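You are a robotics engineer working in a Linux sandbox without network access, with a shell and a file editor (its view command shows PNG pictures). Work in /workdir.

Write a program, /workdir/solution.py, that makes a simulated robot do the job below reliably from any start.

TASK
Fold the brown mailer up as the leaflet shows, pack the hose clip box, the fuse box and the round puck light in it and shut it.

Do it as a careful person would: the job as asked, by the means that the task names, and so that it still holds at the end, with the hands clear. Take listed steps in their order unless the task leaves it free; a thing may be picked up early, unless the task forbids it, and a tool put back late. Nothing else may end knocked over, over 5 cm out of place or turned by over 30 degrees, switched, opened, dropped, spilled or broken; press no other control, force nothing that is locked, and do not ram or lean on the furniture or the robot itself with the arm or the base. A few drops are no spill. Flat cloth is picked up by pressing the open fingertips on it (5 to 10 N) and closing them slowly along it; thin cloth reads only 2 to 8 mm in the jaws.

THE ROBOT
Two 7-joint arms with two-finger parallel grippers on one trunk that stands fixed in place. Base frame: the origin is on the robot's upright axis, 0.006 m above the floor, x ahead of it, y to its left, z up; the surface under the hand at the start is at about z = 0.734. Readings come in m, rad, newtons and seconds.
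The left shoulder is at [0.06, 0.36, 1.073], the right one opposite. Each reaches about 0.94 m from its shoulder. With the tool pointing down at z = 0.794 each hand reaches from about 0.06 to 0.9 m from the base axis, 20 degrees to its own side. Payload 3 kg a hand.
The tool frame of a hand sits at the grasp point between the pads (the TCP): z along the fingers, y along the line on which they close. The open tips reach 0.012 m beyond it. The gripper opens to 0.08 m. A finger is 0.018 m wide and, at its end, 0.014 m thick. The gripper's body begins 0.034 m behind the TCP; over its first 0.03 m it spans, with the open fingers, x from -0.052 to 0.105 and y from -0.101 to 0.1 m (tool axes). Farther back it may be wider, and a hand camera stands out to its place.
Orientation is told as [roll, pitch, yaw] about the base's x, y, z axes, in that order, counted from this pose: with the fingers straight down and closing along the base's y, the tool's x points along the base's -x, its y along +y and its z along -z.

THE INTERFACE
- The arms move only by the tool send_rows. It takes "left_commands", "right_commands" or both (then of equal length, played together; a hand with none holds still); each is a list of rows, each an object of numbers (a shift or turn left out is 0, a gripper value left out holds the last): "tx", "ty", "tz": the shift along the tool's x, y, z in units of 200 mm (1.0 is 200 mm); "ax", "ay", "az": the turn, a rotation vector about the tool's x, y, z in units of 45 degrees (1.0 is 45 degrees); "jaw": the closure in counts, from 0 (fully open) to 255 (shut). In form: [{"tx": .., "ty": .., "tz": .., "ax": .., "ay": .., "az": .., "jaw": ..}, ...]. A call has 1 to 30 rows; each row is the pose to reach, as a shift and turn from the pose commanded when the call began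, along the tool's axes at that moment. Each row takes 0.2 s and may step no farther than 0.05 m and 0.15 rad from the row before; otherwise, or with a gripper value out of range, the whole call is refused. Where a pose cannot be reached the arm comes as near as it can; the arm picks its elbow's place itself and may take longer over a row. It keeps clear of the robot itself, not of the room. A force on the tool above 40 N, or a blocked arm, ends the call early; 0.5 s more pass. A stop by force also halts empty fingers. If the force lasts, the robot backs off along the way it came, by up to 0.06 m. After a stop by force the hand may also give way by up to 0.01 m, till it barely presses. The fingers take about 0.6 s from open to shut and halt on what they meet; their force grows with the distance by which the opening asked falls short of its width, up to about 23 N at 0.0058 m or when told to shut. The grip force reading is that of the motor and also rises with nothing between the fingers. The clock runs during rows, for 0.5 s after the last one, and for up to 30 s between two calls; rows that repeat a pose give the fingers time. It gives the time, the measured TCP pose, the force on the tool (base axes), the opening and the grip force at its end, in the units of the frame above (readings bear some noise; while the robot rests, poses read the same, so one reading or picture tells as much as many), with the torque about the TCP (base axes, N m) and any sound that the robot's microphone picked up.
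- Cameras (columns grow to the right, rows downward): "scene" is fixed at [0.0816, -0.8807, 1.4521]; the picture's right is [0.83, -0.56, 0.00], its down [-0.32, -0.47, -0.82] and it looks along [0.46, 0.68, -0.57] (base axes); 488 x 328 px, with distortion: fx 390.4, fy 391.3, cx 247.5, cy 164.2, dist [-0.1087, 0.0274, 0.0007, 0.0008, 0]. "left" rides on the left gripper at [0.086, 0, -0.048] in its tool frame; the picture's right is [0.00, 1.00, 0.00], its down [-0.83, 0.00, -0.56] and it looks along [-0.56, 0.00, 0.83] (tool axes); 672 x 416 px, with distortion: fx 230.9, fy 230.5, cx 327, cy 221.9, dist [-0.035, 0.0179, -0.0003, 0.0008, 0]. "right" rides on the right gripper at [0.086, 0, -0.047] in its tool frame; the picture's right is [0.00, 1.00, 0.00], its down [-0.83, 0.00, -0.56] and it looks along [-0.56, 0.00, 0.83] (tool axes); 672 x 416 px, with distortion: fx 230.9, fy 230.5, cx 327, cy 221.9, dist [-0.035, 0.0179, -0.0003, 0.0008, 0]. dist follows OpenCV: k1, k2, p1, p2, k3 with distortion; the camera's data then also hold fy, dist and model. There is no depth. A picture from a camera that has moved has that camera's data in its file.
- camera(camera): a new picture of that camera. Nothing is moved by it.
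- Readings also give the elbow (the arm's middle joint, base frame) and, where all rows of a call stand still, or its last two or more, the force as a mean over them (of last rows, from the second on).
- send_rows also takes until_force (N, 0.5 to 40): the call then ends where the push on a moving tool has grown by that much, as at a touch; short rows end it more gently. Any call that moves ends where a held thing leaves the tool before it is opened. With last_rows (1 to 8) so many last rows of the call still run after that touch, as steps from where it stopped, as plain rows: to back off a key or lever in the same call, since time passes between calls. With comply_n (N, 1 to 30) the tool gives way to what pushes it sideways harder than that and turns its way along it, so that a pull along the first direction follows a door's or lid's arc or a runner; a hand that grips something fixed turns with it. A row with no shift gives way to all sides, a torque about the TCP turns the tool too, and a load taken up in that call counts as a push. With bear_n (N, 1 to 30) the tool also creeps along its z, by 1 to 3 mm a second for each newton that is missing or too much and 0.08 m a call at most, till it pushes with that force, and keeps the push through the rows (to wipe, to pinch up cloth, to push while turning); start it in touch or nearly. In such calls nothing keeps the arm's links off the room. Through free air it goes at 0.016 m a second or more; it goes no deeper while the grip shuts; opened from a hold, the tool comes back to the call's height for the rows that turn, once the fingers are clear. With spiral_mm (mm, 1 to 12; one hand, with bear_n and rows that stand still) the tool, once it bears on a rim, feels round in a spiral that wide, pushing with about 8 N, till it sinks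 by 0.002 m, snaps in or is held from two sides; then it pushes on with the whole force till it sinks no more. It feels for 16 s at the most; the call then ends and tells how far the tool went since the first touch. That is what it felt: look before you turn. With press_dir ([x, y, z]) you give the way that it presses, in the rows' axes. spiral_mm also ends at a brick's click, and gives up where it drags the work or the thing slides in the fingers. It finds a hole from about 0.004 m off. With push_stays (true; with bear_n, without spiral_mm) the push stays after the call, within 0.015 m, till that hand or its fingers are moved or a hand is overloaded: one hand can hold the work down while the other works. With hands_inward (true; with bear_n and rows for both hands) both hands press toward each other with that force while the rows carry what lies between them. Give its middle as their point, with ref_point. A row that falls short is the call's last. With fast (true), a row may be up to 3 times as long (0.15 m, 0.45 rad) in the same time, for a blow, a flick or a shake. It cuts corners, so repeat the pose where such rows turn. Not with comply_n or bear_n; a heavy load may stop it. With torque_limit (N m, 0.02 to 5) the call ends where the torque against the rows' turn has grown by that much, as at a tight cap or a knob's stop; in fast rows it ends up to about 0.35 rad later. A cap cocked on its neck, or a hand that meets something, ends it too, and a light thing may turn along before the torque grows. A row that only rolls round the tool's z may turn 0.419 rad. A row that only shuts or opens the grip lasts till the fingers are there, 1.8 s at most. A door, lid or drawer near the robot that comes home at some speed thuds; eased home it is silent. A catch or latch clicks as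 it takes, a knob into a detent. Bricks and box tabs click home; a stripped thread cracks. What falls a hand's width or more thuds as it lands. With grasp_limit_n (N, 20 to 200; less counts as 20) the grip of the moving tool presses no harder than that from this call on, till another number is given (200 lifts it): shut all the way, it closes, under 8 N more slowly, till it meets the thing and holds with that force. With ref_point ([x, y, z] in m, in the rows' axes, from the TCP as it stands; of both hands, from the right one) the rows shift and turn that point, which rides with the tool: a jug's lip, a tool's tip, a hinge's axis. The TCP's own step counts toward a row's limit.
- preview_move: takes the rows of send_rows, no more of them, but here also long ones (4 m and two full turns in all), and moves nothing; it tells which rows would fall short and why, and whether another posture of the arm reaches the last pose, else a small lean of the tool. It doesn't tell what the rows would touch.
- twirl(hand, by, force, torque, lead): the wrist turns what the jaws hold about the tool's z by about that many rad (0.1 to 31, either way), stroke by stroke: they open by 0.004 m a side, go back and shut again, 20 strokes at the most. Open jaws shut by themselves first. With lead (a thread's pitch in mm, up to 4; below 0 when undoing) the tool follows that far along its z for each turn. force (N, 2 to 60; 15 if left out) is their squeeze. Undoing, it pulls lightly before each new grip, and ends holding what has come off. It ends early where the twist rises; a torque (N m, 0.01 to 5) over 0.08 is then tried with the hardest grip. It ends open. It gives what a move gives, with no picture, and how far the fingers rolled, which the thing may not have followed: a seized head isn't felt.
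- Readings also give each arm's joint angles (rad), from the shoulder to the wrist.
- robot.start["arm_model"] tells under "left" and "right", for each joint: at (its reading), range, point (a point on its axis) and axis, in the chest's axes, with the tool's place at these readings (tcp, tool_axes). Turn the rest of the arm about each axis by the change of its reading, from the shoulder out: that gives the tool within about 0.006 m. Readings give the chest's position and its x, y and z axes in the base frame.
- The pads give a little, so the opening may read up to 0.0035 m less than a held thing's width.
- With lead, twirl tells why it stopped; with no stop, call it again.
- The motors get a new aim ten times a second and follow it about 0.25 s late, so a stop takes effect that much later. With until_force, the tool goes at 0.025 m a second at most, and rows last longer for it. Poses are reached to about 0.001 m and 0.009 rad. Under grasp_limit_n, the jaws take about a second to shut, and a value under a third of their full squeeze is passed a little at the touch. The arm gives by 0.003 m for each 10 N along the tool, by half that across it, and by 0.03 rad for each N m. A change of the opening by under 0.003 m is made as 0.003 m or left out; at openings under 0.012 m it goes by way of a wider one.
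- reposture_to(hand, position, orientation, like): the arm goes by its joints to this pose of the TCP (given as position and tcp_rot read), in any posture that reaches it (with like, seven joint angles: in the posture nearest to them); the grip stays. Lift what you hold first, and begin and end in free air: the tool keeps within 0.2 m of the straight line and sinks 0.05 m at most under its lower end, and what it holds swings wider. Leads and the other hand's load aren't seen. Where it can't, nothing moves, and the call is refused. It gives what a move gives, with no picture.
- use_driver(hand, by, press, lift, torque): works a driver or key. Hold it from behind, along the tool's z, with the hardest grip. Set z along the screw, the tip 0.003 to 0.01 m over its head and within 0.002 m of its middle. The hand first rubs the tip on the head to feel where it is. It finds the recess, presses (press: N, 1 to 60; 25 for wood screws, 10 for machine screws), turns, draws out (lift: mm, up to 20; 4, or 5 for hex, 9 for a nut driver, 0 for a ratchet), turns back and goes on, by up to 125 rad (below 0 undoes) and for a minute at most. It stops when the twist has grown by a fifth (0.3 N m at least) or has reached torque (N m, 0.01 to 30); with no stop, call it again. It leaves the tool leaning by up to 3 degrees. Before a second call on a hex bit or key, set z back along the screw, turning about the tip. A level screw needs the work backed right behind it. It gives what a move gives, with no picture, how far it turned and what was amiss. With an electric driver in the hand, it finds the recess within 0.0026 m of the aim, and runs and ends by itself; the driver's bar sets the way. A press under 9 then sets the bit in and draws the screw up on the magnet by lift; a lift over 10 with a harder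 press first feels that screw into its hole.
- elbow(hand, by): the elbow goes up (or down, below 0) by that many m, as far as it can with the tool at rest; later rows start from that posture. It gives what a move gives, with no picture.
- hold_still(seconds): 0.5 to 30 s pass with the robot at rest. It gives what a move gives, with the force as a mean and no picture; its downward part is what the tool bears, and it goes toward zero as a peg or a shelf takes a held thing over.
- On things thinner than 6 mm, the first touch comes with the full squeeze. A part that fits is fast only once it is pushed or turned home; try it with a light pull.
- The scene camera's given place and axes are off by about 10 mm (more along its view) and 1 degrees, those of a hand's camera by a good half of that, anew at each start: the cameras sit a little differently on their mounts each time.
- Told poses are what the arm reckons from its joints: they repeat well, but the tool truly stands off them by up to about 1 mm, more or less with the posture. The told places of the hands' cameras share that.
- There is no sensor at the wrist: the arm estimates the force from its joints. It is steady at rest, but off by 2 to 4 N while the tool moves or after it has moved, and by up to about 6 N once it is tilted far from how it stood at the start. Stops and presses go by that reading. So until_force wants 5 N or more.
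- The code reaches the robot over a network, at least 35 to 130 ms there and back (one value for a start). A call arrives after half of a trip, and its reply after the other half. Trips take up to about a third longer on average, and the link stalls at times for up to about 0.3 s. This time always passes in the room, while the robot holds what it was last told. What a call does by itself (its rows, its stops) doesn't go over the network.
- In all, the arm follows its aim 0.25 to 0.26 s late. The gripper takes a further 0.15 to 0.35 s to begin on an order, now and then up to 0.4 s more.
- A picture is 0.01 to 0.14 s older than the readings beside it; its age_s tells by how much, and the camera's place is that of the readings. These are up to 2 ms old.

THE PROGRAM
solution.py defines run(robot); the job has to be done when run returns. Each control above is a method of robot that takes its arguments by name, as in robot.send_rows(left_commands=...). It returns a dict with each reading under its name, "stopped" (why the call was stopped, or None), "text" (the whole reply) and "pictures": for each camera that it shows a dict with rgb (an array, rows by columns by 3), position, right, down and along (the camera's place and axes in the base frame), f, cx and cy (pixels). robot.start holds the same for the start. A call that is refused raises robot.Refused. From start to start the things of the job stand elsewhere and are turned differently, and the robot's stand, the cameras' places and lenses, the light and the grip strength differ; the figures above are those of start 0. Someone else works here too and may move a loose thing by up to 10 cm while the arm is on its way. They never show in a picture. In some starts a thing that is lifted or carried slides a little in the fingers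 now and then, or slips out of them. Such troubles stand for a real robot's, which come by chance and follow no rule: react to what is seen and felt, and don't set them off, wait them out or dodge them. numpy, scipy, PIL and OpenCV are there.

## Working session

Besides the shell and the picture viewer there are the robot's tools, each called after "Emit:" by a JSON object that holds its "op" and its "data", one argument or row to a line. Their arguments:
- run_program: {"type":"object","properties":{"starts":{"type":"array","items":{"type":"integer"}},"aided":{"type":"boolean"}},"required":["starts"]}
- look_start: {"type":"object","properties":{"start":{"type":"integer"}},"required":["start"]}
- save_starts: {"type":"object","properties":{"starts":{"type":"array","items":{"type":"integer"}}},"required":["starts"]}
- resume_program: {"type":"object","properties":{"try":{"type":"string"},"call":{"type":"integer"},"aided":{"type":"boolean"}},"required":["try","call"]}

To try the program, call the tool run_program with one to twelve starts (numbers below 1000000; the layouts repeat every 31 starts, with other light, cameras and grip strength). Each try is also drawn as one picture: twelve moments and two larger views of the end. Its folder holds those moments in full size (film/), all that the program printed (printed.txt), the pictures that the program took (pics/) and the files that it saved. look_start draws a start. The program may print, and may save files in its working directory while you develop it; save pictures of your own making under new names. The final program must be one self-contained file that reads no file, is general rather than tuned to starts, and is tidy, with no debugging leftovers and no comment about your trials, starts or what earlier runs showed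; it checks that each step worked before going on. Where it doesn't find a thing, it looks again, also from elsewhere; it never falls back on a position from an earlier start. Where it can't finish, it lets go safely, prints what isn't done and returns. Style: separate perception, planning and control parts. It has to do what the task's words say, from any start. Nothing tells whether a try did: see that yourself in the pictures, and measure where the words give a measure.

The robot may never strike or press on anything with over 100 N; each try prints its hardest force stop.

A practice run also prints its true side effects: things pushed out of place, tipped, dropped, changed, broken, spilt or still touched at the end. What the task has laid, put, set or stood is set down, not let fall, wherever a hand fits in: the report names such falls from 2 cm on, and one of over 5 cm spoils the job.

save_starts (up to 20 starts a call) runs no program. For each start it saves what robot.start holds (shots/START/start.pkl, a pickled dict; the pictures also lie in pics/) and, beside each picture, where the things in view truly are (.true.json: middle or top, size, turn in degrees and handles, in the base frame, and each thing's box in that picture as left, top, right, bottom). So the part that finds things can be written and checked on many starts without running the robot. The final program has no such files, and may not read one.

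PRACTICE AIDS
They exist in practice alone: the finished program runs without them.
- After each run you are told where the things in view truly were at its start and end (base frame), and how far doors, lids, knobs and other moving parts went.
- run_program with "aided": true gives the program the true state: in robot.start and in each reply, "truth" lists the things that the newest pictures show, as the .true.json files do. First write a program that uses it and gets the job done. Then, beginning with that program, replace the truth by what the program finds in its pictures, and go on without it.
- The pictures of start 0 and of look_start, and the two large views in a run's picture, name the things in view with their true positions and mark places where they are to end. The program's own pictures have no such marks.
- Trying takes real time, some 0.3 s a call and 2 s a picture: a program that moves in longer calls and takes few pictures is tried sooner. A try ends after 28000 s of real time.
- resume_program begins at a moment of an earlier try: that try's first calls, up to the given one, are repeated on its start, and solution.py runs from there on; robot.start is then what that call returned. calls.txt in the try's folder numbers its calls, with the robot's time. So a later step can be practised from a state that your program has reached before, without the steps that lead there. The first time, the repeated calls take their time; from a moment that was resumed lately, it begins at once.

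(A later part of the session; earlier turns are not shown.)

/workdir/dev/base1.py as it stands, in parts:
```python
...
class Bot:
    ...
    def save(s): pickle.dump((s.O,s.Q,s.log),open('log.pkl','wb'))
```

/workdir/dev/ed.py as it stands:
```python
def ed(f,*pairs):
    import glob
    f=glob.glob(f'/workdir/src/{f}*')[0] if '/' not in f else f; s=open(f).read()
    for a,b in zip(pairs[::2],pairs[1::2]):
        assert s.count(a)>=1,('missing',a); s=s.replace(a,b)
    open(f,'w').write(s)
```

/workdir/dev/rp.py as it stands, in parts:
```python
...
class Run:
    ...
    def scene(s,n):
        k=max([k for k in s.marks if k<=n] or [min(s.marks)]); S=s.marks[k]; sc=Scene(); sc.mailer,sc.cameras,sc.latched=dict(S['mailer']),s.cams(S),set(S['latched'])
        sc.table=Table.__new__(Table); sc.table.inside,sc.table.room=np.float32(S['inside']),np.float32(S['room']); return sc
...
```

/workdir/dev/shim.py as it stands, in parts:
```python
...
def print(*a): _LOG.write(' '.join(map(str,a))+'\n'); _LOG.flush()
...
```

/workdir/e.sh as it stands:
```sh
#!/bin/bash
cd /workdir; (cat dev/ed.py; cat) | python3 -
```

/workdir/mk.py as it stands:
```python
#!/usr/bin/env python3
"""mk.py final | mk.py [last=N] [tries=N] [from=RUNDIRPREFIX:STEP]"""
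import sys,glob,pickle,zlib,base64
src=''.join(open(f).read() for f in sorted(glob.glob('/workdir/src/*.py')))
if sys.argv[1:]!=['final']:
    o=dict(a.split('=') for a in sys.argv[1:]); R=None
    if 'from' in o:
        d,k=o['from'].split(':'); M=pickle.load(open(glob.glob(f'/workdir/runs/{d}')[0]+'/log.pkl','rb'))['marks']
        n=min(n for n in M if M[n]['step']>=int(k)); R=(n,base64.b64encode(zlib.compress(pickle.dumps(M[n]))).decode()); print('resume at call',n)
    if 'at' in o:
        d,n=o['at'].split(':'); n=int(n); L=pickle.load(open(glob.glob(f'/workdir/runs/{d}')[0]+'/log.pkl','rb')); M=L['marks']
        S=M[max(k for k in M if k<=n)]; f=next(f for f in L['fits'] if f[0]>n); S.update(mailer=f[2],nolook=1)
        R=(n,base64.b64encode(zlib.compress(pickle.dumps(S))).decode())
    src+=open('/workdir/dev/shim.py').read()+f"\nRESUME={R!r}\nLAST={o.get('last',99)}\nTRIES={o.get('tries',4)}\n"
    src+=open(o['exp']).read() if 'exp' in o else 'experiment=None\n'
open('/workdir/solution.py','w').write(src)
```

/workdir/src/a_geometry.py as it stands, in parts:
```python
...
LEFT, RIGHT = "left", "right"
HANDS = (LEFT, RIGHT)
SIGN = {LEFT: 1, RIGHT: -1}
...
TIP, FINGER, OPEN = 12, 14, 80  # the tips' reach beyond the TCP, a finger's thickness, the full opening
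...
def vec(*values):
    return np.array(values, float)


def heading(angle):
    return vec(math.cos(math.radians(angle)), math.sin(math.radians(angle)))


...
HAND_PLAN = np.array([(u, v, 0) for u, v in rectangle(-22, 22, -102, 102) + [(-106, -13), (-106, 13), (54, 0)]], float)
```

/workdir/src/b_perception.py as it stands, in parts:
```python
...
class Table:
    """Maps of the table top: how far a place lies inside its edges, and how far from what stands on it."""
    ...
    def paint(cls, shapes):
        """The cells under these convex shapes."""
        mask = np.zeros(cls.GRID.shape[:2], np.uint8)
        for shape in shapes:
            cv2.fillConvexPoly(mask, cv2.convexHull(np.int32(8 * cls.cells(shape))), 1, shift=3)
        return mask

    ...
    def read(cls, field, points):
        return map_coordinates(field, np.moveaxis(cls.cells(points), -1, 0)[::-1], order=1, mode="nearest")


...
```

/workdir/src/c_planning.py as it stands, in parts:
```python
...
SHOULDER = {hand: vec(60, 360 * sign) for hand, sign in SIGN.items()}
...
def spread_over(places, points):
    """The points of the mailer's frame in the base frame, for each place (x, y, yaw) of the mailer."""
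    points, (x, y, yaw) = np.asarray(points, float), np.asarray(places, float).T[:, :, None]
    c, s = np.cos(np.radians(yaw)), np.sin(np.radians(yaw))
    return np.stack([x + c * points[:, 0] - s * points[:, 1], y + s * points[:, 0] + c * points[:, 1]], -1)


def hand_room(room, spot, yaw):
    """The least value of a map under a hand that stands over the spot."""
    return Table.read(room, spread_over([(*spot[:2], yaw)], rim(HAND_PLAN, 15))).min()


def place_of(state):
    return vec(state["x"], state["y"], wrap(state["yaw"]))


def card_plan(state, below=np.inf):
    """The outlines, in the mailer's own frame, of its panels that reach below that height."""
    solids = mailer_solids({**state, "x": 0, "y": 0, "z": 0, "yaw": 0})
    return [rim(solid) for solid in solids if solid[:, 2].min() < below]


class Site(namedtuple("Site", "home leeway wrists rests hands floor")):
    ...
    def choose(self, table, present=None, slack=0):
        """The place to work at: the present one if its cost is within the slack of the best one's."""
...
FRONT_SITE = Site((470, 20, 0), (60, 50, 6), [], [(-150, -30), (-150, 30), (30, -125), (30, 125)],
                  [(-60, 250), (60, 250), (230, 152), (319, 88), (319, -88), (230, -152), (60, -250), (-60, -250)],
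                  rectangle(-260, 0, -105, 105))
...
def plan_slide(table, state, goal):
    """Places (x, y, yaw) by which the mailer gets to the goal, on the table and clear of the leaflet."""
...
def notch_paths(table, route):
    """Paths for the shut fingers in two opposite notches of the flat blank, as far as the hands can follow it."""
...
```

```bash
cd /workdir && ls runs/076_start345 && cat runs/076_start345/printed.txt | cut -c1-200 | head -40; cut -c1-220 runs/076_start345/out.txt | head -70
```

```text
calls.txt
film
film.png
log.pkl
out.txt
pics
printed.txt
solution.py
[1] survey+2.play L(482 255 1080.4) F(-1 1 0) g79.9 R(521 -224 1079.9) F(0 0 -0) g79.9 
[11] survey+10.approach R(21 -1 35.3) F(-0 0 -1) g0.0 
[12] survey+11.feel_level R(20 -1 15.2) F(1 -0 0) g0.0 
[13] survey+11.feel_level R(20 -1 15.2) F(2 -0 0) g0.0  stopped in row 4 (right hand): TOUCH
[14] lift_away+3.rise R(21 -1 27.0) F(1 1 -0) g0.0 
[15] lift_away+5.travel R(20 -2 339.7) F(1 -1 -0) g0.0 
[16] lift_away+6.approach R(305 128 340.0) F(1 -1 1) g79.9 
SURVEY [ 608.1    9.5 -128.2] 741.2  [ 2.7  2.7 -9.8 -0.1  0.   0.4] [-0.6 -4.4  1.2  0.2 -0.   0. ] sites [520.  20.   0.] [450.  40.   0.] [540.   0.   0.] [510.  60.  -5.] [530.   0.   0.] [510. -10.  90.]
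== 0 raise the front wall @25
[28] pick+10.approach R(182 249 119.9) F(2 -2 -3) g79.9 
[30] pick+15.travel R(181 247 45.0) F(1 -1 -1) g70.0 
  [31] SHOWS blue 0.84
[32] pick+18.creep R(180 247 22.6) F(1 -0 0) g70.0 
[33] pick+19.set_gap R(180 246 22.6) F(1 -0 1) g44.8 
[34] carry+3.follow R(180 246 45.4) F(2 1 -2) g44.8 
[35] carry+3.follow R(354 223 45.0) F(1 -1 -1) g44.8 
[36] carry+3.follow R(303 227 44.4) F(-1 -1 -2) g44.8 
[37] set_down+2.probe R(302 228 22.6) F(-1 0 -0) g44.8 
[38] set_down+3.set_gap R(302 228 22.6) F(-1 0 0) g69.8 
[39] lift_away+3.rise R(302 228 34.0) F(0 0 -2) g69.8 
[40] lift_away+5.travel R(304 227 340.7) F(1 -0 -2) g69.8 
[41] lift_away+6.approach R(306 129 340.1) F(0 -2 -0) g79.9 
  [44] SEE2  [ 608.     9.2 -128.2]  264/0.98
[48] pick+10.approach L(-175 -244 120.2) F(-1 -1 0) g79.9 
[50] pick+15.travel L(-178 -246 44.5) F(-0 -1 -0) g79.9 
  [51] SHOWS white 0.79
[52] pick+18.creep L(-178 -245 22.2) F(-2 -2 0) g79.9 
[53] pick+19.set_gap L(-178 -245 22.2) F(-2 -1 -0) g52.9 
[54] carry+3.follow L(-178 -245 45.3) F(-1 -1 -1) g52.9 
[55] carry+3.follow L(-230 -283 44.8) F(-0 -2 -1) g52.9 
[56] carry+3.follow L(-282 -322 45.1) F(-1 -1 -2) g52.9 
[57] set_down+2.probe L(-282 -322 22.2) F(-1 -1 -1) g52.9 
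[58] set_down+3.set_gap L(-282 -321 22.1) F(-1 -1 -1) g79.9 
[59] lift_away+3.rise L(-283 -321 34.1) F(-0 -2 -1) g79.9 
[60] lift_away+5.travel L(-283 -322 340.1) F(-1 -1 1) g79.9 
[61] lift_away+6.approach L(-189 -261 340.4) F(-0 -2 -0) g79.9 
  [64] SEE2  [ 607.9    9.2 -128.2]  263/0.99
[68] pick+10.approach L(-230 -23 120.1) F(-1 -1 0) g79.9 
[70] pick+15.travel L(-229 -24 45.7) F(-0 -1 -1) g65.9 
  [71] SHOWS red 0.83
[72] pick+18.creep L(-230 -25 21.7) F(-1 -1 -1) g65.9 
[73] pick+19.set_gap L(-231 -25 21.6) F(-0 -1 -1) g40.9 
[74] carry+3.follow L(-230 -25 45.1) F(-0 -2 -0) g40.9 
[75] carry+3.follow L(-283 -35 44.7) F(0 -2 -1) g40.9 
[76] carry+3.follow L(-336 -45 45.1) F(0 -2 0) g40.9 
[77] set_down+2.probe L(-336 -45 22.5) F(0 -1 -1) g40.9 
[78] set_down+3.set_gap L(-336 -45 22.5) F(0 -1 -1) g65.9 
[79] lift_away+3.rise L(-335 -45 34.2) F(1 -2 -1) g65.9 
[80] lift_away+5.travel L(-331 -51 340.3) F(-1 -1 -0) g65.9 
[81] lift_away+6.approach L(-190 -261 339.5) F(0 -2 0) g79.7 
  [84] SEE2  [ 607.8    9.1 -128.2]  262/0.98
[88] slide_flat+7.approach L(85 -175 43.6) F(-0 -2 -2) g0.0 
[89] slide_flat+8.creep L(83 -177 17.7) F(-1 -1 0) g0.0 
[90] slide_flat+10.find_table L(84 -177 12.3) F(-1 -2 0) g0.0  stopped in row 12 (left hand): TOUCH
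[91] slide_flat+11.follow L(84 -177 13.2) F(0 -1 -0) g0.0 
[92] slide_flat+7.approach R(-83 178 46.4) F(2 0 -1) g0.0 
[93] slide_flat+8.creep R(-82 178 20.6) F(-1 -1 -2) g0.0 
[94] slide_flat+10.find_table R(-83 178 14.9) F(0 -1 -1) g0.0  stopped in row 11 (right hand): TOUCH
[95] slide_flat+11.follow R(-81 177 16.1) F(-0 0 -1) g0.0 
[96] slide_flat+12.play L(84 -177 13.6) F(-1 -1 -0) g0.0 R(-81 177 16.0) F(-0 0 -1) g0.0 
[97] lift_away+3.rise R(-81 177 27.8) F(-0 -2 -0) g0.0 
[98] lift_away+5.travel R(-3 134 340.6) F(1 0 -1) g0.0 
[99] lift_away+6.approach R(305 128 341.4) F(1 0 0) g79.9 
[100] lift_away+3.rise L(84 -176 25.4) F(-1 -1 0) g0.0 
[101] lift_away+5.travel L(84 -177 340.3) F(-1 -1 0) g0.0 
[102] lift_away+6.approach L(-190 -260 339.8) F(-1 -2 0) g79.7 
  [105] SEE2  [ 608.     9.2 -128.2]  263/0.99
[109] slide_flat+7.approach L(85 -175 44.6) F(-1 -1 -1) g0.0 
[110] slide_flat+8.creep L(84 -177 18.1) F(-1 -1 0) g0.0 
[111] slide_flat+10.find_table L(85 -177 12.2) F(-1 -2 1) g0.0  stopped in row 10 (left hand): TOUCH
```

```bash
cd /workdir && cat dev/park.py; cat dev/shim.py; cat dev/rp.py
```

```text
exec(open('/workdir/dev/rp.py').read())
import os
def layouts():
    seen=set()
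    for d in sorted(glob.glob('/workdir/runs/*'))[::-1]:
        st=int(d.split('start')[1])
        if st%31 in seen or not os.path.exists(d+'/log.pkl'): continue
        try: r=Run(d[14:])
        except Exception: continue
        if not r.pics or min(r.pics)>5 or not r.marks or not r.truth(min(r.pics)): continue
        seen.add(st%31); sc=r.scene(0); tr={}
        for n in sorted(r.pics)[:10]: tr.update(r.truth(n))
        yield st%31,sc.table,sc.mailer,{t:dict(x=1000*tr[t.name]['centre'][0],y=1000*tr[t.name]['centre'][1],yaw=tr[t.name]['yaw'],z=sc.mailer['z'],oversize=0) for t in THINGS}
def hr(T,pts,yaw): return Table.read(T.room,spread_over([(*p,yaw) for p in pts],rim(HAND_PLAN))).min()
if __name__=='__main__':
  for k,T,m,th in layouts():
    o=f'{k} {place_of(m).round()}'; slack=15
    for it in range(14):
        p=place_of(m); g=FRONT_SITE.choose(T,p,slack); route=p[None] if g is p else plan_slide(T,m,g)
        z=zone_of(m,route,FRONT_SITE)|zone_ahead(T,FRONT_SITE); c=Table.distances(~z)
        way=[t for t,s in th.items() if Table.read(c,rim(t.solids(s)[0],10)).min()<12]
        if way:
            t=way[0]; s=th[t]; h=LEFT if s['y']>m['y'] else RIGHT; a=place_of(s)[:2]; nb=[place_of(v)[:2] for j,v in th.items() if j!=t]
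            yaw=grip_yaw(T.room,t,s,nb,h); q=parking_place(T,z,a,nb,h); s.update(x=q[0],y=q[1]); via=detour(T.room,a,q)
            w=hr(T,[*np.linspace(a,via,8),*np.linspace(via,q,8)],yaw); o+=f' {t.colour[0]}'+(f'({hr(T,[a],yaw):.0f},{w:.0f})' if w<15 else '')
        elif g is p: break
        else:
            slack*=1.6; P=notch_paths(T,route); n=len(P[LEFT])
            if not n: o+=' STUCK'; break
            Y={h:round(math.degrees(math.atan2(-P[h][0].axes[1,0],-P[h][0].axes[0,0]))) for h in HANDS}; o+=str(list(Y.values())) if list(Y.values())!=[-60,60] else ""; w=min(hr(T,[x.place[:2] for x in P[h]],Y[h]) for h in HANDS); cw=Table.read(T.room,spread_over(route[:n],np.vstack(card_plan(m)))).min()
            o+=f' S{n}/{len(route)+1}'+(f'(h{w:.0f} c{cw:.0f})' if min(w,cw)<15 else ''); m.update(zip(('x','y','yaw'),route[min(n,len(route))-1]))
    for i,S in enumerate(SITES):
        w=Table.read(T.room,spread_over([S.choose(T)],rim(S.hands))).min(); o+=f' site{i}:{w:.0f}' if w<12 else ''
    for t,s in th.items():
        h=LEFT if s['y']>0 else RIGHT; w=hr(T,[place_of(s)[:2]],grip_yaw(T.room,t,s,[],h)); o+=f' pack {t.colour}:{w:.0f}' if w<15 else ''
    print(o.replace('. ',' ').replace('.]',']'))


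# ---------------- development shim ----------------
import pickle, sys, base64, zlib, traceback, builtins
_LOG=open('out.txt','w')
def print(*a): _LOG.write(' '.join(map(str,a))+'\n'); _LOG.flush()
np.set_printoptions(precision=1,suppress=True,linewidth=200)
_SH={'front wall':'F','back wall':'B','lid':'lid','tuck flap':'tuck','tuck':'tuck'}
for _s in HANDS:
    for _a,_b in {'front ear':'fe','back ear':'be','outer wall':'o','wall top':'t','inner wall':'i','lid wing':'w','wing':'w'}.items(): _SH[_s+' '+_a]=_s[0].upper()+_b
class Spy:
    def __init__(s,robot,n):
        s.quiet=0; s.r=robot; s.start=robot.start; s.Refused=robot.Refused; s.n=n; s.truth={}; s.log=[]; s.job=None; s.ang={}; s.note(robot.start); s.pics={}; s.last=robot.start
    def note(s,r): s.truth={t['name']:t for t in r.get('truth',[])}
    def angles(s): return {_SH[n[13:]]:t['now'] for n,t in s.truth.items() if 'now' in t}
    def merr(s):
        m=s.truth.get('brown mailer'); st=s.job.scene.mailer
        if not(m and st): return ''
        p=Frame.of(st).inward(1000*vec(*m['centre'])); return f'|M {p[0]:.0f} {p[1]:.0f} {p[2]-1.5:.0f} y{wrap(m["yaw"]+90-st["yaw"]):.0f}'+(f' t{m["tilt"]}' if m['tilt'] else '')+'|'
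    def sync(s):
        m=s.truth['brown mailer']; s.job.scene.mailer.update(x=1000*m['centre'][0],y=1000*m['centre'][1],yaw=wrap(m['yaw']+90))
    def camera(s,camera):
        r=s.r.camera(camera=camera); s.n+=1; s.note(r); p=r['pictures'][camera]
        if p: s.pics[s.n]=(camera,{k:v for k,v in p.items() if k!='rgb'},tuple(s.job.link.pose(camera)) if camera!='scene' else None,s.truth)
        return r
    def __getattr__(s,name):
        def call(**kw):
            r=getattr(s.r,name)(**kw); s.n+=1; s.note(r); s.log.append({'n':s.n,**{k:v for k,v in r.items() if k!='pictures'}})
            f=sys._getframe(1); sub=''
            while f.f_back and not isinstance(f.f_locals.get('self'),Job): sub=f.f_code.co_name; f=f.f_back
            ex=[l.replace("the force on the tool changed by as much as was asked; the commanded pose now lies on the row's line, as far along as the tool got",'TOUCH').replace('; the commanded pose is now the measured one','').replace('the force on the tool passed its limit at','LIMIT').replace(' (the readings are from after the stop)','').replace('out of reach, approached as far as the arm can','SHORT') for l in r['text'].split('\n') if l and not l.startswith(('t:','left_','right_','chest','left joints','right joints','stops so far'))]
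            if getattr(s,'quiet',0) and not ex: return r
            if f.f_code.co_name in('move_pair','stand_by','withdraw') and not ex: return r
            st=s.job.scene.mailer; F=Frame.of(st) if st else Frame(); o=f'[{s.n}] {f.f_code.co_name}+{f.f_lineno-f.f_code.co_firstlineno}.{sub}'
            for h in HANDS:
                if h+'_commands' in kw or name=='hold_still':
                    o+=' %s(%.0f %.0f %.1f) F(%.0f %.0f %.0f) g%.1f'%(h[0].upper(),*F.inward(1000*vec(*r[h+'_position'])),*(vec(*r.get(h+'_mean force',r[h+'_wrist_force']))@F.axes),r[h+'_finger_gap']*1000)
            a=s.angles(); ch={k:v for k,v in a.items() if abs(v-s.ang.get(k,0))>1.4}; s.ang.update(ch)
            print(o,s.merr(),*[f'{k}={v:.0f}' for k,v in sorted(ch.items())],*ex); return r
        return call
def run(robot):
    spy=Spy(robot,RESUME[0] if RESUME else 0); job=spy.job=Job(spy); steps=job.steps(); marks={}; fits=[]; first=0
    loc=Scene.locate_mailer; fo=fit_outline; lastfit=[None]
    def fit2(*a,**k): lastfit[0]=fo(*a,**k); return lastfit[0]
    globals()['fit_outline']=fit2
    def locate(self,views,hoped=None,likely=False):
        before=dict(self.mailer); ok=loc(self,views,hoped,likely); m=self.mailer; a={**spy.ang,**spy.angles()}; fits.append((spy.n,len(views),before,hoped,set(self.latched),a))
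        f=lastfit[0]
        print(f'  [{spy.n}] SEE{len(views)}','' if ok else 'FAILED',place_of(m),spy.merr(),f'{f.matched}/{f.share:.2f}' if f else '',*[f'{_SH[k]}={m[k]:.0f}'+(f'({a[_SH[k]]:.0f})' if _SH[k] in a else '') for k in PANELS if len(views)>1 and (k in (hoped or {}) or abs(m[k]-a.get(_SH[k],m[k]))>5)]); return ok
    Scene.locate_mailer=locate
    sih=seat_in_hand
    def seat2(thing,view,pose):
        r=sih(thing,view,pose); t=spy.truth.get(thing.name); print(f'  [{spy.n}] SEAT',r and vec(*r.values()),t and (1000*vec(*t['centre'])-pose.place)@pose.axes@FINGERS_DOWN+(0,0,22-thing.height/2),t and t['tilt']); return r
    globals()['seat_in_hand']=seat2
    lt=Scene.locate_thing; said=set()
    def lt2(self,thing,views,level=0):
        r=lt(self,thing,views,level); t=spy.truth.get(thing.name)
        e=r and t and np.linalg.norm(place_of(r)[:2]-1000*vec(*t['centre'])[:2])
        if (t and not r or e and e>4 or level) and (spy.n,thing,level) not in said:
            said.add((spy.n,thing,level)); F=Frame.of(self.mailer); print(f'  [{spy.n}] THING',thing.colour,level,r and F.inward(Frame.of(r).origin),'true',t and F.inward(1000*vec(*t['centre'])),t and t['tilt'])
        return r
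    Scene.locate_thing=lt2
    shw=View.shows
    def shw2(v,colour,solids):
        if sys._getframe(1).f_code.co_name=='pick': print(f'  [{spy.n}] SHOWS',colour,round(v.masks[colour][(v.render(solids)>0)&v.masks['clear']].mean(),2))
        return shw(v,colour,solids)
    View.shows=shw2
    def mark(): marks[spy.n]=dict(step=cur[0],mailer=dict(job.scene.mailer),mounts={h:c.mount for h,c in job.scene.cameras.items()},casts={h:c.cast for h,c in job.scene.cameras.items()},latched=set(job.scene.latched),inside=np.int16(job.scene.table.inside),room=np.int16(np.clip(job.scene.table.room,-200,300)))
    cur=[0]
    try:
        if RESUME:
            S=pickle.loads(zlib.decompress(base64.b64decode(RESUME[1]))); first=S['step']; sc=job.scene; sc.mailer,sc.latched=S['mailer'],S['latched']
            for h,c in sc.cameras.items(): c.mount,c.cast=S['mounts'][h],S.get('casts',{}).get(h)
            sc.table=Table.__new__(Table); sc.table.inside,sc.table.room=np.float32(S['inside']),np.float32(S['room']); S.get('nolook') or job.look()
        else:
            job.survey(); print('SURVEY',place_of(job.scene.mailer),round(job.scene.mailer['z'],1),spy.merr(),*[c.mount for c in job.scene.cameras.values()],'sites',*[s.choose(job.scene.table) for s in SITES])
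        if experiment: experiment(job,spy); return
        for i,step in list(enumerate(steps))[first:LAST+1]:
            cur[0]=i; mark(); print(f'== {i} {step.name} @{spy.n}'); job.perform(step)
        print('FINISHED')
    except Setback as e: print('STOPPED',e)
    except Exception: print(traceback.format_exc())
    finally: pickle.dump(dict(log=spy.log,marks=marks,pics=spy.pics,fits=fits),open('log.pkl','wb'))
"""load a run's pictures as Views"""
import sys,glob,pickle,numpy as np,cv2
from PIL import Image
exec(''.join(open(f).read() for f in sorted(glob.glob('/workdir/src/*.py'))))
np.set_printoptions(precision=1,suppress=True,linewidth=200)
class Run:
    def __init__(s,name):
        s.d=glob.glob(f'/workdir/runs/{name}')[0]; s.L=pickle.load(open(s.d+'/log.pkl','rb')); s.pics=s.L['pics']; s.marks=s.L['marks']
    def scene(s,n):
        k=max([k for k in s.marks if k<=n] or [min(s.marks)]); S=s.marks[k]; sc=Scene(); sc.mailer,sc.cameras,sc.latched=dict(S['mailer']),s.cams(S),set(S['latched'])
        sc.table=Table.__new__(Table); sc.table.inside,sc.table.room=np.float32(S['inside']),np.float32(S['room']); return sc
    def file(s,n): return sorted(glob.glob(s.d+'/pics/*.png'),key=lambda f:int(f.split('/')[-1].split('_')[0]))[sorted(s.pics).index(n)-len(s.pics)]
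    def rgb(s,n): return np.array(Image.open(s.file(n)).convert('RGB'))
    def show(s,ns,masks=True,out='/tmp/m.png',solids=None):
        rows=[]
        for n in ns:
            v=s.view(n); im=s.rgb(n)
            if solids is not None:
                d=s.pics[n][1]; K=np.array([[d['f'],0,d['cx']],[0,d['fy'],d['cy']],[0,0,1]]); im=cv2.undistort(im,K,np.array(d['dist']))
                for so in solids: cv2.polylines(im,[cv2.convexHull(np.int32(v.project(so)[0]))],True,(255,255,0),1)
            m=v.masks; k=np.uint8(np.clip(np.dstack([m['red']*255+m['card']*140+m['white']*255,m['table']*90+m['teal']*40+m['card']*90+m['white']*255,m['blue']*255+m['white']*255]),0,255))
            rows.append(np.vstack([im,k]) if masks else im)
        while len(rows)%2 and len(rows)>1: rows.append(rows[0]*0)
        Image.fromarray(np.vstack([np.hstack(rows[i:i+2]) for i in range(0,len(rows),2)])).save(out)
    def view(s,n):
        cam,data,pose,truth=s.pics[n]; return View(s.scene(n).cameras[cam],{**data,'rgb':s.rgb(n)},finger_solids(Pose(*pose)))
    def truth(s,n): return s.pics[n][3]
    def cams(s,S):
        if not hasattr(s,'C'):
            s.C={h:Camera(h) for h in HANDS}
            for h in HANDS:
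                s.C[h].mount=S['mounts'][h]; n=sorted(k for k in s.pics if s.pics[k][0]==h)[1]; s.C[h].cast=S.get('casts',{}).get(h); cam,data,pose,_=s.pics[n]; View(s.C[h],{**data,'rgb':s.rgb(n)},finger_solids(Pose(*pose)))
        return s.C
```

```bash
cd /workdir && cat > /tmp/t.py <<'E'
exec(open('/workdir/dev/rp.py').read())
r=Run('076_start345'); sc=r.scene(0); T=sc.table; m=sc.mailer
g=FRONT_SITE.choose(T,place_of(m),15); route=plan_slide(T,m,g); print(g,len(route)); print(route[::4])
P=notch_paths(T,route); print(len(P[LEFT]))
for corner in itertools.product((1,-1),repeat=2):
  for hand in HANDS:
    o=[]
    for yaw in (-60,-30,-90,0):
        yaw*=SIGN[hand]; n=0; why=''
        for place in route:
            c,s=abs(heading(place[2]-yaw)); notch=SIGN[hand]*vec(*corner)*(68+9*c+FINGER*s,163+9*s+FINGER*c); p=spread_over([place],[notch])[0,0]
            if n==0: p0=p
            if np.linalg.norm(p-SHOULDER[hand])>835: why='reach'; break
            if hand_room(T.room,p,yaw)<-5: why='room'; break
            n+=1
        o.append((n,why))
    print(corner,hand,p0,round(np.linalg.norm(p0-SHOULDER[hand])),o)
im=np.dstack([np.clip(T.room,0,255),(T.inside>0)*120,(T.room<=0)*255]).astype(np.uint8)
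z=Table.paint(spread_over([place_of(m)],np.vstack(card_plan(m))))>0
for part in card_plan(m): im[Table.paint(spread_over([place_of(m)],part))>0]=(255,255,255)
Image.fromarray(im).resize((im.shape[1]*3,im.shape[0]*3),0).save('/tmp/m.png'); print(im.shape,Table.GRID[0,0],Table.GRID[-1,-1],HAND_PLAN)
E
python3 /tmp/t.py; cat src/d_control.py
```

```text
[520.  20.   0.] 26
[[ 608.1    9.5 -128.2]
 [ 582.3   35.7 -108.5]
 [ 556.4   61.9  -88.8]
 [ 530.5   88.2  -69. ]
 [ 523.1   76.   -48.1]
 [ 521.7   51.1  -26.7]
 [ 520.3   26.2   -5.3]]
1
(1, 1) left [ 696.2 -167.6] 826 [(26, ''), (26, ''), (26, ''), (0, 'room')]
(1, 1) right [520.1 186.5] 714 [(26, ''), (26, ''), (26, ''), (26, '')]
(1, -1) left [415.4  53.6] 469 [(26, ''), (26, ''), (26, ''), (26, '')]
(1, -1) right [800.9 -34.7] 809 [(6, 'reach'), (5, 'reach'), (6, 'reach'), (6, 'reach')]
(-1, 1) left [800.9 -34.7] 839 [(0, 'reach'), (26, ''), (0, 'reach'), (0, 'reach')]
(-1, 1) right [415.4  53.6] 545 [(26, ''), (26, ''), (26, ''), (26, '')]
(-1, -1) left [520.1 186.5] 492 [(26, ''), (26, ''), (26, ''), (26, '')]
(-1, -1) right [ 696.2 -167.6] 665 [(0, 'room'), (0, 'room'), (0, 'room'), (0, 'room')]
(130, 200, 3) [    0 -1000     0] [1290  990    0] [[ -22. -102.    0.]
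 [  22. -102.    0.]
 [  22.  102.    0.]
 [ -22.  102.    0.]
 [-106.  -13.    0.]
 [-106.   13.    0.]
 [  54.    0.    0.]]
# ======================================================================================================
# Control: waypoints to rows
# ======================================================================================================

ELBOW_SWING = 0.8  # rad


class Setback(Exception):
    """Something did not go as planned."""


class Link:
    """The robot's interface, in mm and with poses in the base frame."""

    def __init__(self, robot):
        self.robot, self.reply = robot, robot.start
        self.aim = {side: self.pose(side) for side in HANDS}
        self.clicks = 0

    def pose(self, side):
        axes = Rotation.from_euler("xyz", self.reply[f"{side}_tcp_rot"]).as_matrix() @ FINGERS_DOWN
        return Pose(1000 * vec(*self.reply[f"{side}_position"]), axes, 1000 * self.reply[f"{side}_finger_gap"])

    def take(self, reply):
        self.reply = reply
        self.clicks += str(reply.get("heard", "")).count("click")

    def settle(self, side):
        """Count further moves from where the hand is measured to be."""
        self.aim[side] = self.pose(side)

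    def view(self, camera):
        picture = self.robot.camera(camera=camera.hand)["pictures"][camera.hand]
        return View(camera, picture, finger_solids(self.pose(camera.hand)))

    def wait(self, seconds):
        self.take(self.robot.hold_still(seconds=seconds))

    def swing_elbow(self, side):
        """Swing the elbow out, which keeps the wrists apart when the hands work side by side."""
        joints = self.reply[f"{side}_joint angles"]
        x, y = self.pose(side).place[:2] - SHOULDER[side]
        swing = -SIGN[side] * math.atan2(y, x) - ELBOW_SWING
        if abs(joints[0] - swing) < 0.15:
            return
        try:
            self.take(self.robot.reposture_to(
                hand=side, position=list(self.reply[f"{side}_position"]), orientation=list(self.reply[f"{side}_tcp_rot"]),
                like=[swing, float(joints[1]), ELBOW_SWING, *map(float, joints[3:])]))
            self.settle(side)
        except self.robot.Refused:
            pass

    def _steps(self, paths, step):
        """Cut the hands' paths, leg by leg together, into poses a row apart."""
        last, steps = {side: self.aim[side] for side in paths}, {side: [] for side in paths}
        for leg in zip(*paths.values()):
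            ends = {side: Pose(last[side].place if end.place is None else end.place,
                               last[side].axes if end.axes is None else end.axes, end.gap) for side, end in zip(paths, leg)}
            turns = {side: Rotation.from_matrix(last[side].axes.T @ ends[side].axes).as_rotvec() for side in paths}
            count = max(max(np.linalg.norm(ends[side].place - last[side].place) / step,
                            np.linalg.norm(turns[side]) / 0.14, 1) for side in paths)
            for side, part in itertools.product(paths, np.linspace(0, 1, math.ceil(count) + 1)[1:]):
                place = last[side].place + part * (ends[side].place - last[side].place)
                axes = last[side].axes @ Rotation.from_rotvec(part * turns[side]).as_matrix()
                steps[side].append(Pose(place, axes, ends[side].gap))
            last = ends
        return steps

    def _row(self, side, pose):
        start = self.aim[side]
        shift = (pose.place - start.place) @ start.axes / 200
        twist = Rotation.from_matrix(start.axes.T @ pose.axes).as_rotvec() / math.radians(45)
        row = dict(zip(("tx", "ty", "tz", "ax", "ay", "az"), map(float, (*shift, *twist))))
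        return row if pose.gap is None else {**row, "jaw": float(np.clip(255 * (1 - pose.gap / OPEN), 0, 255))}

    def play(self, paths, step=40, rest=0, doubts=0, resumes=3, **options):
        """Follow the paths at step mm a row. With until_force, tells whether a touch ended them; since the force
        is only an estimate, so many touches as doubts says are tried again first."""
        steps = {side: poses + poses[-1:] * rest for side, poses in self._steps(paths, step).items()}
        for first in range(0, len(next(iter(steps.values()))), 30):
            batch = {side: poses[first:first + 30] for side, poses in steps.items()}
            rows = {f"{side}_commands": [self._row(side, pose) for pose in poses] for side, poses in batch.items()}
            try:
                self.take(self.robot.send_rows(**rows, **options))
            except self.robot.Refused as refusal:
                raise Setback(f"a move was refused: {refusal}") from refusal
            stopped = self.reply["stopped"] or ""
            astray = any(np.linalg.norm(self.pose(side).place - poses[-1].place) > 20 for side, poses in batch.items())
            for side, poses in batch.items():
                self.aim[side] = self.pose(side) if stopped or astray else poses[-1]
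            touch = "until_force" in options and "force on the tool" in stopped
            if touch and not doubts:
                return True
            if touch or resumes > 0 and ("near the other arm" in stopped or "held thing" in stopped):
                row = re.search(r"row (\d+)", stopped)
                remainder = {side: poses[first + int(row[1] if row else 1) - 1:] for side, poses in steps.items()}
                return self.play(remainder, 0.7 * step, 0, doubts - touch, resumes - 1, **options)
            if stopped or astray:
                raise Setback(stopped or "a hand fell short of its aim")
        return False


class Hand:
    """One hand, led in a frame on the table. Mirrored, the right hand follows paths planned for the left."""

    def __init__(self, link, side, frame, mirrored=False):
        self.link, self.side, self.frame = link, side, frame
        self.flip = MIRROR if mirrored else np.eye(3)
        self.level = 0  # by how much the table is felt to lie higher, where the hand works

    def to_base(self, pose):
        place = None if pose.place is None else self.frame.outward(self.flip @ pose.place + (0, 0, self.level))
        return Pose(place, None if pose.axes is None else self.frame.axes @ self.flip @ pose.axes @ self.flip, pose.gap)

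    def from_base(self, pose):
        place = self.flip @ self.frame.inward(pose.place) - (0, 0, self.level)
        return Pose(place, self.flip @ self.frame.axes.T @ pose.axes @ self.flip, pose.gap)

    @property
    def pose(self):
        return self.from_base(self.link.pose(self.side))

    @property
    def aim(self):
        return self.from_base(self.link.aim[self.side])

    def is_up(self):
        return self.pose.place[2] > CRUISE - 30

    def follow(self, path, step, **options):
        return self.link.play({self.side: [self.to_base(pose) for pose in path]}, step, **options)

    def travel(self, *path, step=40):
        """Move through free air."""
        self.follow(path, step, rest=1)
        self.link.settle(self.side)

    def overhead(self, pose):
        """The base-frame pose at cruising height above this one, or as near as the arm reaches."""
        above = self.to_base(pose._replace(place=(*pose.place[:2], CRUISE)))
        out = above.place[:2] - SHOULDER[self.side]
        above.place[:2] -= out * max(0, 1 - CRUISE_REACH / np.linalg.norm(out))
        return above

    def cruise_path(self, pose):
        """Base-frame waypoints at cruising height to above the pose, turning the way the wrist can."""
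        def yaw(axes):
            middle = -82 * SIGN[self.side]
            return middle + wrap(math.degrees(math.atan2(-axes[1, 0], -axes[0, 0])) - middle)
        start, end = self.link.aim[self.side], self.overhead(pose)
        halfway = vec(*(0.7 * start.place + 0.3 * end.place)[:2], end.place[2])
        return [Pose(halfway, attitude((yaw(start.axes) + yaw(end.axes)) / 2), pose.gap), end]

    def approach(self, *path):
        """From cruising height, come down from straight above the first waypoint."""
        self.travel(*map(self.from_base, self.cruise_path(path[0])), *path)

    def rise(self, height, step=15):
        self.follow([Pose(self.aim.place + (0, 0, height))], step)
        self.link.settle(self.side)

    def probe(self, *path, force=8):
        """Move slowly; tells whether something was in the way."""
        return self.follow(path, 5, doubts=1, until_force=force)

    def creep(self, *path, force=10):
        """Move slowly where nothing should be in the way."""
        if self.probe(*path, force=force):
            raise Setback(f"the {self.side} hand met something")

    def set_gap(self, gap, rest=4, **options):
        self.follow([Pose(gap=gap)], 1, rest=rest, **options)

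    def bear(self, force, rest=10, **options):
        """Press along the tool. A hard push begins as a light one, which lands softly."""
        if force > 20:
            self.follow([Pose()], 1, rest=3, bear_n=10)
        self.follow([Pose()], 1, rest=rest, bear_n=force, **options)
        self.link.settle(self.side)

    def bear_down(self, force):
        """Keep pressing straight down while the other hand works."""
        self.bear(force, push_stays=True, press_dir=[float(part) for part in -self.link.aim[self.side].axes[2]])

    def feel_level(self, depth=14):
        """Go down till the fingertips touch, and give the height of their lowest corner."""
        if not self.follow([Pose(self.aim.place - (0, 0, depth))], 0.7, until_force=5):
            raise Setback(f"the {self.side} hand felt no table")
        place, axes, gap = self.pose
        return place[2] + axes[2, 2] * TIP - abs(axes[2, :2]) @ (9, gap / 2 + FINGER)

    def find_table(self):
        level = self.feel_level()
        if level > 2:
            raise Setback(f"the {self.side} hand touched down above the table")
        self.level += level
```

View /tmp/m.png

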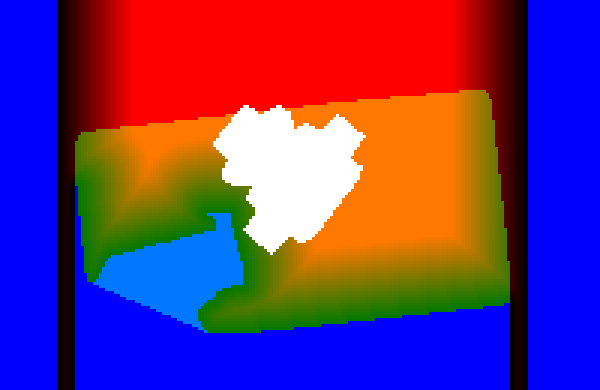

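```bash
cd /workdir && sed -n '/^class Table/,/^class Scene/p' src/b_perception.py; cat dev/leaf.py; python3 - <<'E'
import json,glob
for f in glob.glob('/workdir/shots/4/pics/*scene*.true.json'):
    for t in (lambda d: d if isinstance(d,list) else d.get('things',d))(json.load(open(f))):
        if 'leaflet' in t['name'] or 'hose' in t['name']: print(t)
E
```

```text
class Table:
    """Maps of the table top: how far a place lies inside its edges, and how far from what stands on it."""

    CELL = 10
    GRID = np.stack(np.meshgrid(np.arange(0, 1300, CELL), np.arange(-1000, 1000, CELL), 0, indexing="ij"), -1)[:, :, 0]

    def __init__(self, views, blank):
        teal = np.zeros(self.GRID.shape[:2], bool)
        for view in views:
            pixels, depths = view.project(self.GRID + (0, 0, blank["z"]))
            near = np.linalg.norm(self.GRID[..., :2] - view.place[:2], axis=-1) < 800
            teal |= (sample(np.float32(view.masks["teal"]), pixels) > 0.9) & (depths > 100) & near
        free = cv2.morphologyEx(np.uint8(teal), cv2.MORPH_OPEN, np.ones((3, 3))) | self.paint(mailer_solids(blank))
        free = cv2.morphologyEx(free, cv2.MORPH_CLOSE, np.ones((3, 3)))
        _, labels, stats, _ = cv2.connectedComponentsWithStats(free)
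        bare = teal & (labels == 1 + stats[1:, cv2.CC_STAT_AREA].argmax())
        top = cv2.fillConvexPoly(np.zeros_like(free), cv2.convexHull(cv2.findNonZero(np.uint8(bare))), 1)
        covered = top & ~free
        bulky = cv2.morphologyEx(covered, cv2.MORPH_OPEN, cv2.getStructuringElement(cv2.MORPH_ELLIPSE, (11, 11)))
        standing = covered & cv2.dilate(bulky, np.ones((11, 11)))
        behind = (np.cumsum(top, axis=0) > 0) & (top == 0)
        beside = ~cv2.dilate(top, np.ones((1, 13))).any(axis=0)
        self.inside = self.distances(top > 0)
        self.room = self.distances(~((standing > 0) | behind | beside))

    @classmethod
    def cells(cls, points):
        return (points[..., :2] - cls.GRID[0, 0, :2])[..., ::-1] / cls.CELL

    @classmethod
    def paint(cls, shapes):
        """The cells under these convex shapes."""
        mask = np.zeros(cls.GRID.shape[:2], np.uint8)
        for shape in shapes:
            cv2.fillConvexPoly(mask, cv2.convexHull(np.int32(8 * cls.cells(shape))), 1, shift=3)
        return mask

    @classmethod
    def distances(cls, region):
        """For each cell, how deep it lies in the region (below 0: outside)."""
        deep, far = (cv2.distanceTransform(np.uint8(m), cv2.DIST_L2, 5).clip(0, 200) for m in (region, ~region))
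        return cls.CELL * np.where(region, deep - 0.5, 0.5 - far)

    @classmethod
    def read(cls, field, points):
        return map_coordinates(field, np.moveaxis(cls.cells(points), -1, 0)[::-1], order=1, mode="nearest")


class Scene:
import pickle,glob,sys,numpy as np
for d in sorted(glob.glob('/workdir/runs/'+sys.argv[1])):
    try: L=pickle.load(open(d+'/log.pkl','rb'))['log']
    except Exception: continue
    P=[(e['n'],1000*np.array(t['centre']),t['yaw']) for e in L for t in e.get('truth',[]) if t['name']=='mailer leaflet']
    J=[(b[0],round(float(np.linalg.norm(a[1]-b[1])),1)) for a,b in zip(P,P[1:]) if np.linalg.norm(a[1]-b[1])>0.5]
    print(d[23:],len(P),J[:6] or '',end='; ')
{'name': 'hose clip box', 'centre': [0.591, -0.297, 0.74], 'size': [0.075, 0.046, 0.019], 'yaw': 55.0, 'tilt': 0, 'foot_top_z': [0.731, 0.75], 'box': [261, 213, 282, 241]}
{'name': 'mailer leaflet', 'centre': [0.792, -0.423, 0.863], 'size': [0.42, 0.193, 0.265], 'yaw': -75.0, 'tilt': 0, 'foot_top_z': [0.731, 0.996], 'box': [280, 111, 489, 314]}
```

```bash
cd /workdir && ls runs/076_start345/film | head -20; python3 - <<'E'
from PIL import Image
import glob
f=sorted(glob.glob('/workdir/runs/076_start345/film/*'))
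print([ (x.split('/')[-1],Image.open(x).size) for x in f])
E
```

```text
00_0s.png
01_28s.png
02_54s.png
03_90s.png
04_117s.png
05_147s.png
06_187s.png
07_235s.png
08_298s.png
09_413s.png
10_515s.png
11_605s.png
[('00_0s.png', (640, 400)), ('01_28s.png', (640, 400)), ('02_54s.png', (640, 400)), ('03_90s.png', (640, 400)), ('04_117s.png', (640, 400)), ('05_147s.png', (640, 400)), ('06_187s.png', (640, 400)), ('07_235s.png', (640, 400)), ('08_298s.png', (640, 400)), ('09_413s.png', (640, 400)), ('10_515s.png', (640, 400)), ('11_605s.png', (640, 400))]
```

View /workdir/runs/076_start345/film.png

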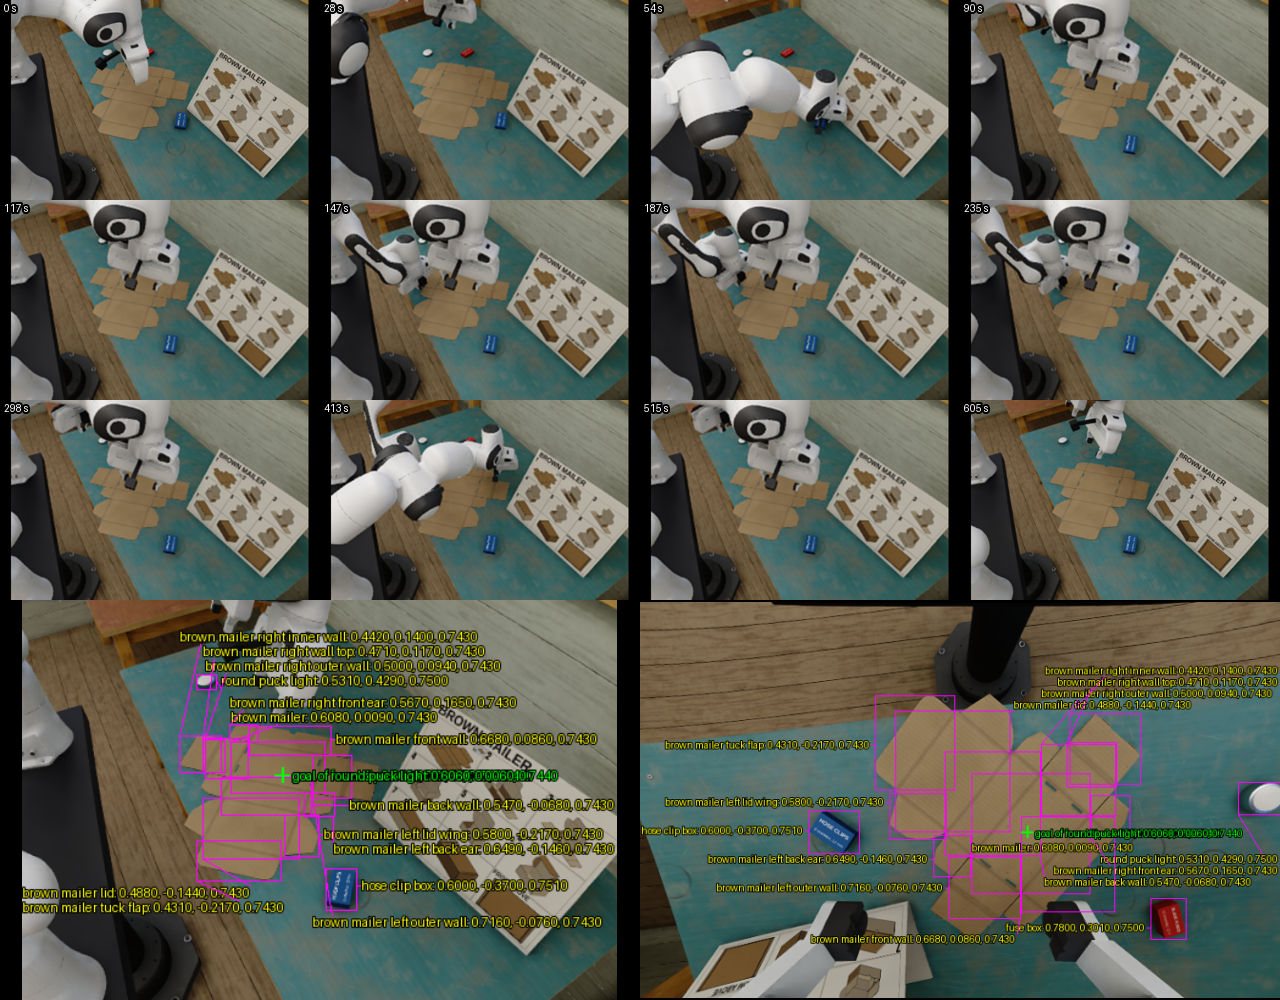

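```bash
cd /workdir && ./e.sh <<'E'
ed('c','''    best = (np.inf, None)
    for total in''','''    options = []
    for total in''',
'''            best = min(best, (sum(lengths) + 20 * lacking, route), key=lambda option: option[0])
    return best[1]
''','''            options.append((sum(lengths) + 20 * lacking, route))
    routes = [route for _, route in sorted(options, key=lambda option: option[0])]
    steerable = (route for route in routes if len(notch_paths(table, route[:5])[LEFT]) > len(route[:5]))
    return next(steerable, routes[0]) if state["front wall"] < 60 else routes[0]
''',
'hand_room(table.room, point, yaw) < -5','hand_room(table.room, point, yaw) < 3',
'for yaw in (-60, -30, -90, 0)), key=len)','for yaw in (-60, -30, -90, 0, -120, 30)), key=len)')
ed('e','slack *= 1.6','slack = min(1.6 * slack, 60)')
E
sed -i 's/slack\*=1.6/slack=min(60,slack*1.6)/' dev/park.py; python3 /tmp/t.py | head -9; time python3 dev/park.py
```

```text
[520.  20.   0.] 26
[[ 608.1    9.5 -128.2]
 [ 582.3   35.7 -108.5]
 [ 556.4   61.9  -88.8]
 [ 530.5   88.2  -69. ]
 [ 523.1   76.   -48.1]
 [ 521.7   51.1  -26.7]
 [ 520.3   26.2   -5.3]]
11
30 [544  86 -91] b w S19/19
28 [526 -32 -11] w r S8/8
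27 [539 -58  52] w r S15/15(h22 c1)
8 [461  24  -4] w r S6/6 pack blue:-17
3 [ 608   48 -138] w r[-60, 0] S13/30(h23 c7) S19/19
1 [536   5 -14] b(3,3) w S6/6 pack blue:14
25 [377  35 -10] b r[-60, 0] S8/8
24 [453  71 -18] b r S8/8
23 [539  14  16] r S10/10(h78 c2)
22 [ 584   63 -131] w r S11/25(h12 c56) S16/16
21 [567 174  39] b S16/16
19 [640  76 -82] b w r S19/19
18 [ 490 -200   -2] w r(287,3)[-60, 0] S18/18(h4 c54) pack red:3
17 [502  32   4] w r S6/6
16 [545  14 -13] w S6/6
15 [ 389 -156   24] w r S16/16
13 [510  85   4] b S8/8
12 [485 154   8] b(-8,-8) w S6/6
11 [ 628   99 -100] b w S22/22
9 [541 -21  28] w r S8/8
7 [452  47 -32] b w S8/8
5 [427 -82 -22] w r S12/12
2 [537 -95  26] w r S12/12(h6 c19)
6 [423   1  28] b w r S8/8
29 [389  10  14] w r S8/8(h56 c1)
26 [629  40 160] b w r[-60, 30] S15/30[-60, -30] S16/16
20 [457 -98   1] w r S10/10(h49 c2)
10 [600 112 -64] w r S18/18(h41 c0)
14 [ 605 -193  -15] w r S18/18
4 [ 509   -1 -128] w r[-60, -30] S12/29(h10 c36) S16/16(h12 c26) pack blue:-13
0 [379  10  -0] w r S10/10
real	0m32.263s
user	0m29.588s
sys	0m3.067s
```

```bash
cd /workdir && grep -h -B2 -A2 "LIMIT" runs/076_start{366,344,359}/out.txt | cut -c1-200; grep -h "While\|FAILED\|STOPPED" runs/076_*/out.txt | cut -c1-160 | sort | uniq -c; ./mk.py tries=3
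```

```text
[68] slide_flat+7.approach L(-86 178 43.6) F(1 1 1) g2.3 
[69] slide_flat+8.creep L(-85 179 17.8) F(0 -0 2) g0.4 
[70] slide_flat+10.find_table L(-85 179 12.2) F(2 -1 0) g0.4  stopped in row 11 (left hand): LIMIT 40 N
[71] slide_flat+11.follow L(-84 179 13.1) F(1 1 -1) g0.4 
[72] slide_flat+7.approach R(79 -179 42.9) F(-1 -1 2) g3.8 
--
[551] lift_away+6.approach L(-0 311 338.3) F(-1 1 0) g80.0 
  [554] SEE2  [511.9 -10.1  90.5]  182/0.99
[556] fold_tuck+3.approach R(86 1 265.9) F(-2 -2 0) g80.0  stopped in row 15 (right hand): LIMIT 40 N
While trying to fold the tuck: stopped in row 15 (right hand): the force on the tool passed its limit at 40 N (the readings are from after the stop); the commanded pose is now the measured one
[557] lift_away+3.rise R(86 1 277.5) F(-0 2 -1) g80.0 
--
[355] grip_card+1.approach L(-65 92 93.8) F(-2 1 -0) g50.0 
[356] grip_card+2.creep L(-64 78 54.5) F(-2 1 0) g50.0 
[357] grip_card+3.set_gap L(-64 78 54.6) F(-3 1 1) g2.9  stopped in row 1 (left hand): LIMIT 40 N
While trying to roll in the right wall: stopped in row 1 (left hand): the force on the tool passed its limit at 40 N (the readings are from after the stop); the commanded pose is now the measured one
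[358] lift_away+2.set_gap L(-64 79 54.5) F(-2 1 -0) g45.2 
      1 STOPPED the mailer did not get to its place
      1 While trying to fold the tuck: stopped in row 15 (right hand): the force on the tool passed its limit at 40 N (the readings are from after the stop); the comman
      1 While trying to roll in the right wall: stopped in row 1 (left hand): the force on the tool passed its limit at 40 N (the readings are from after the stop); the
```

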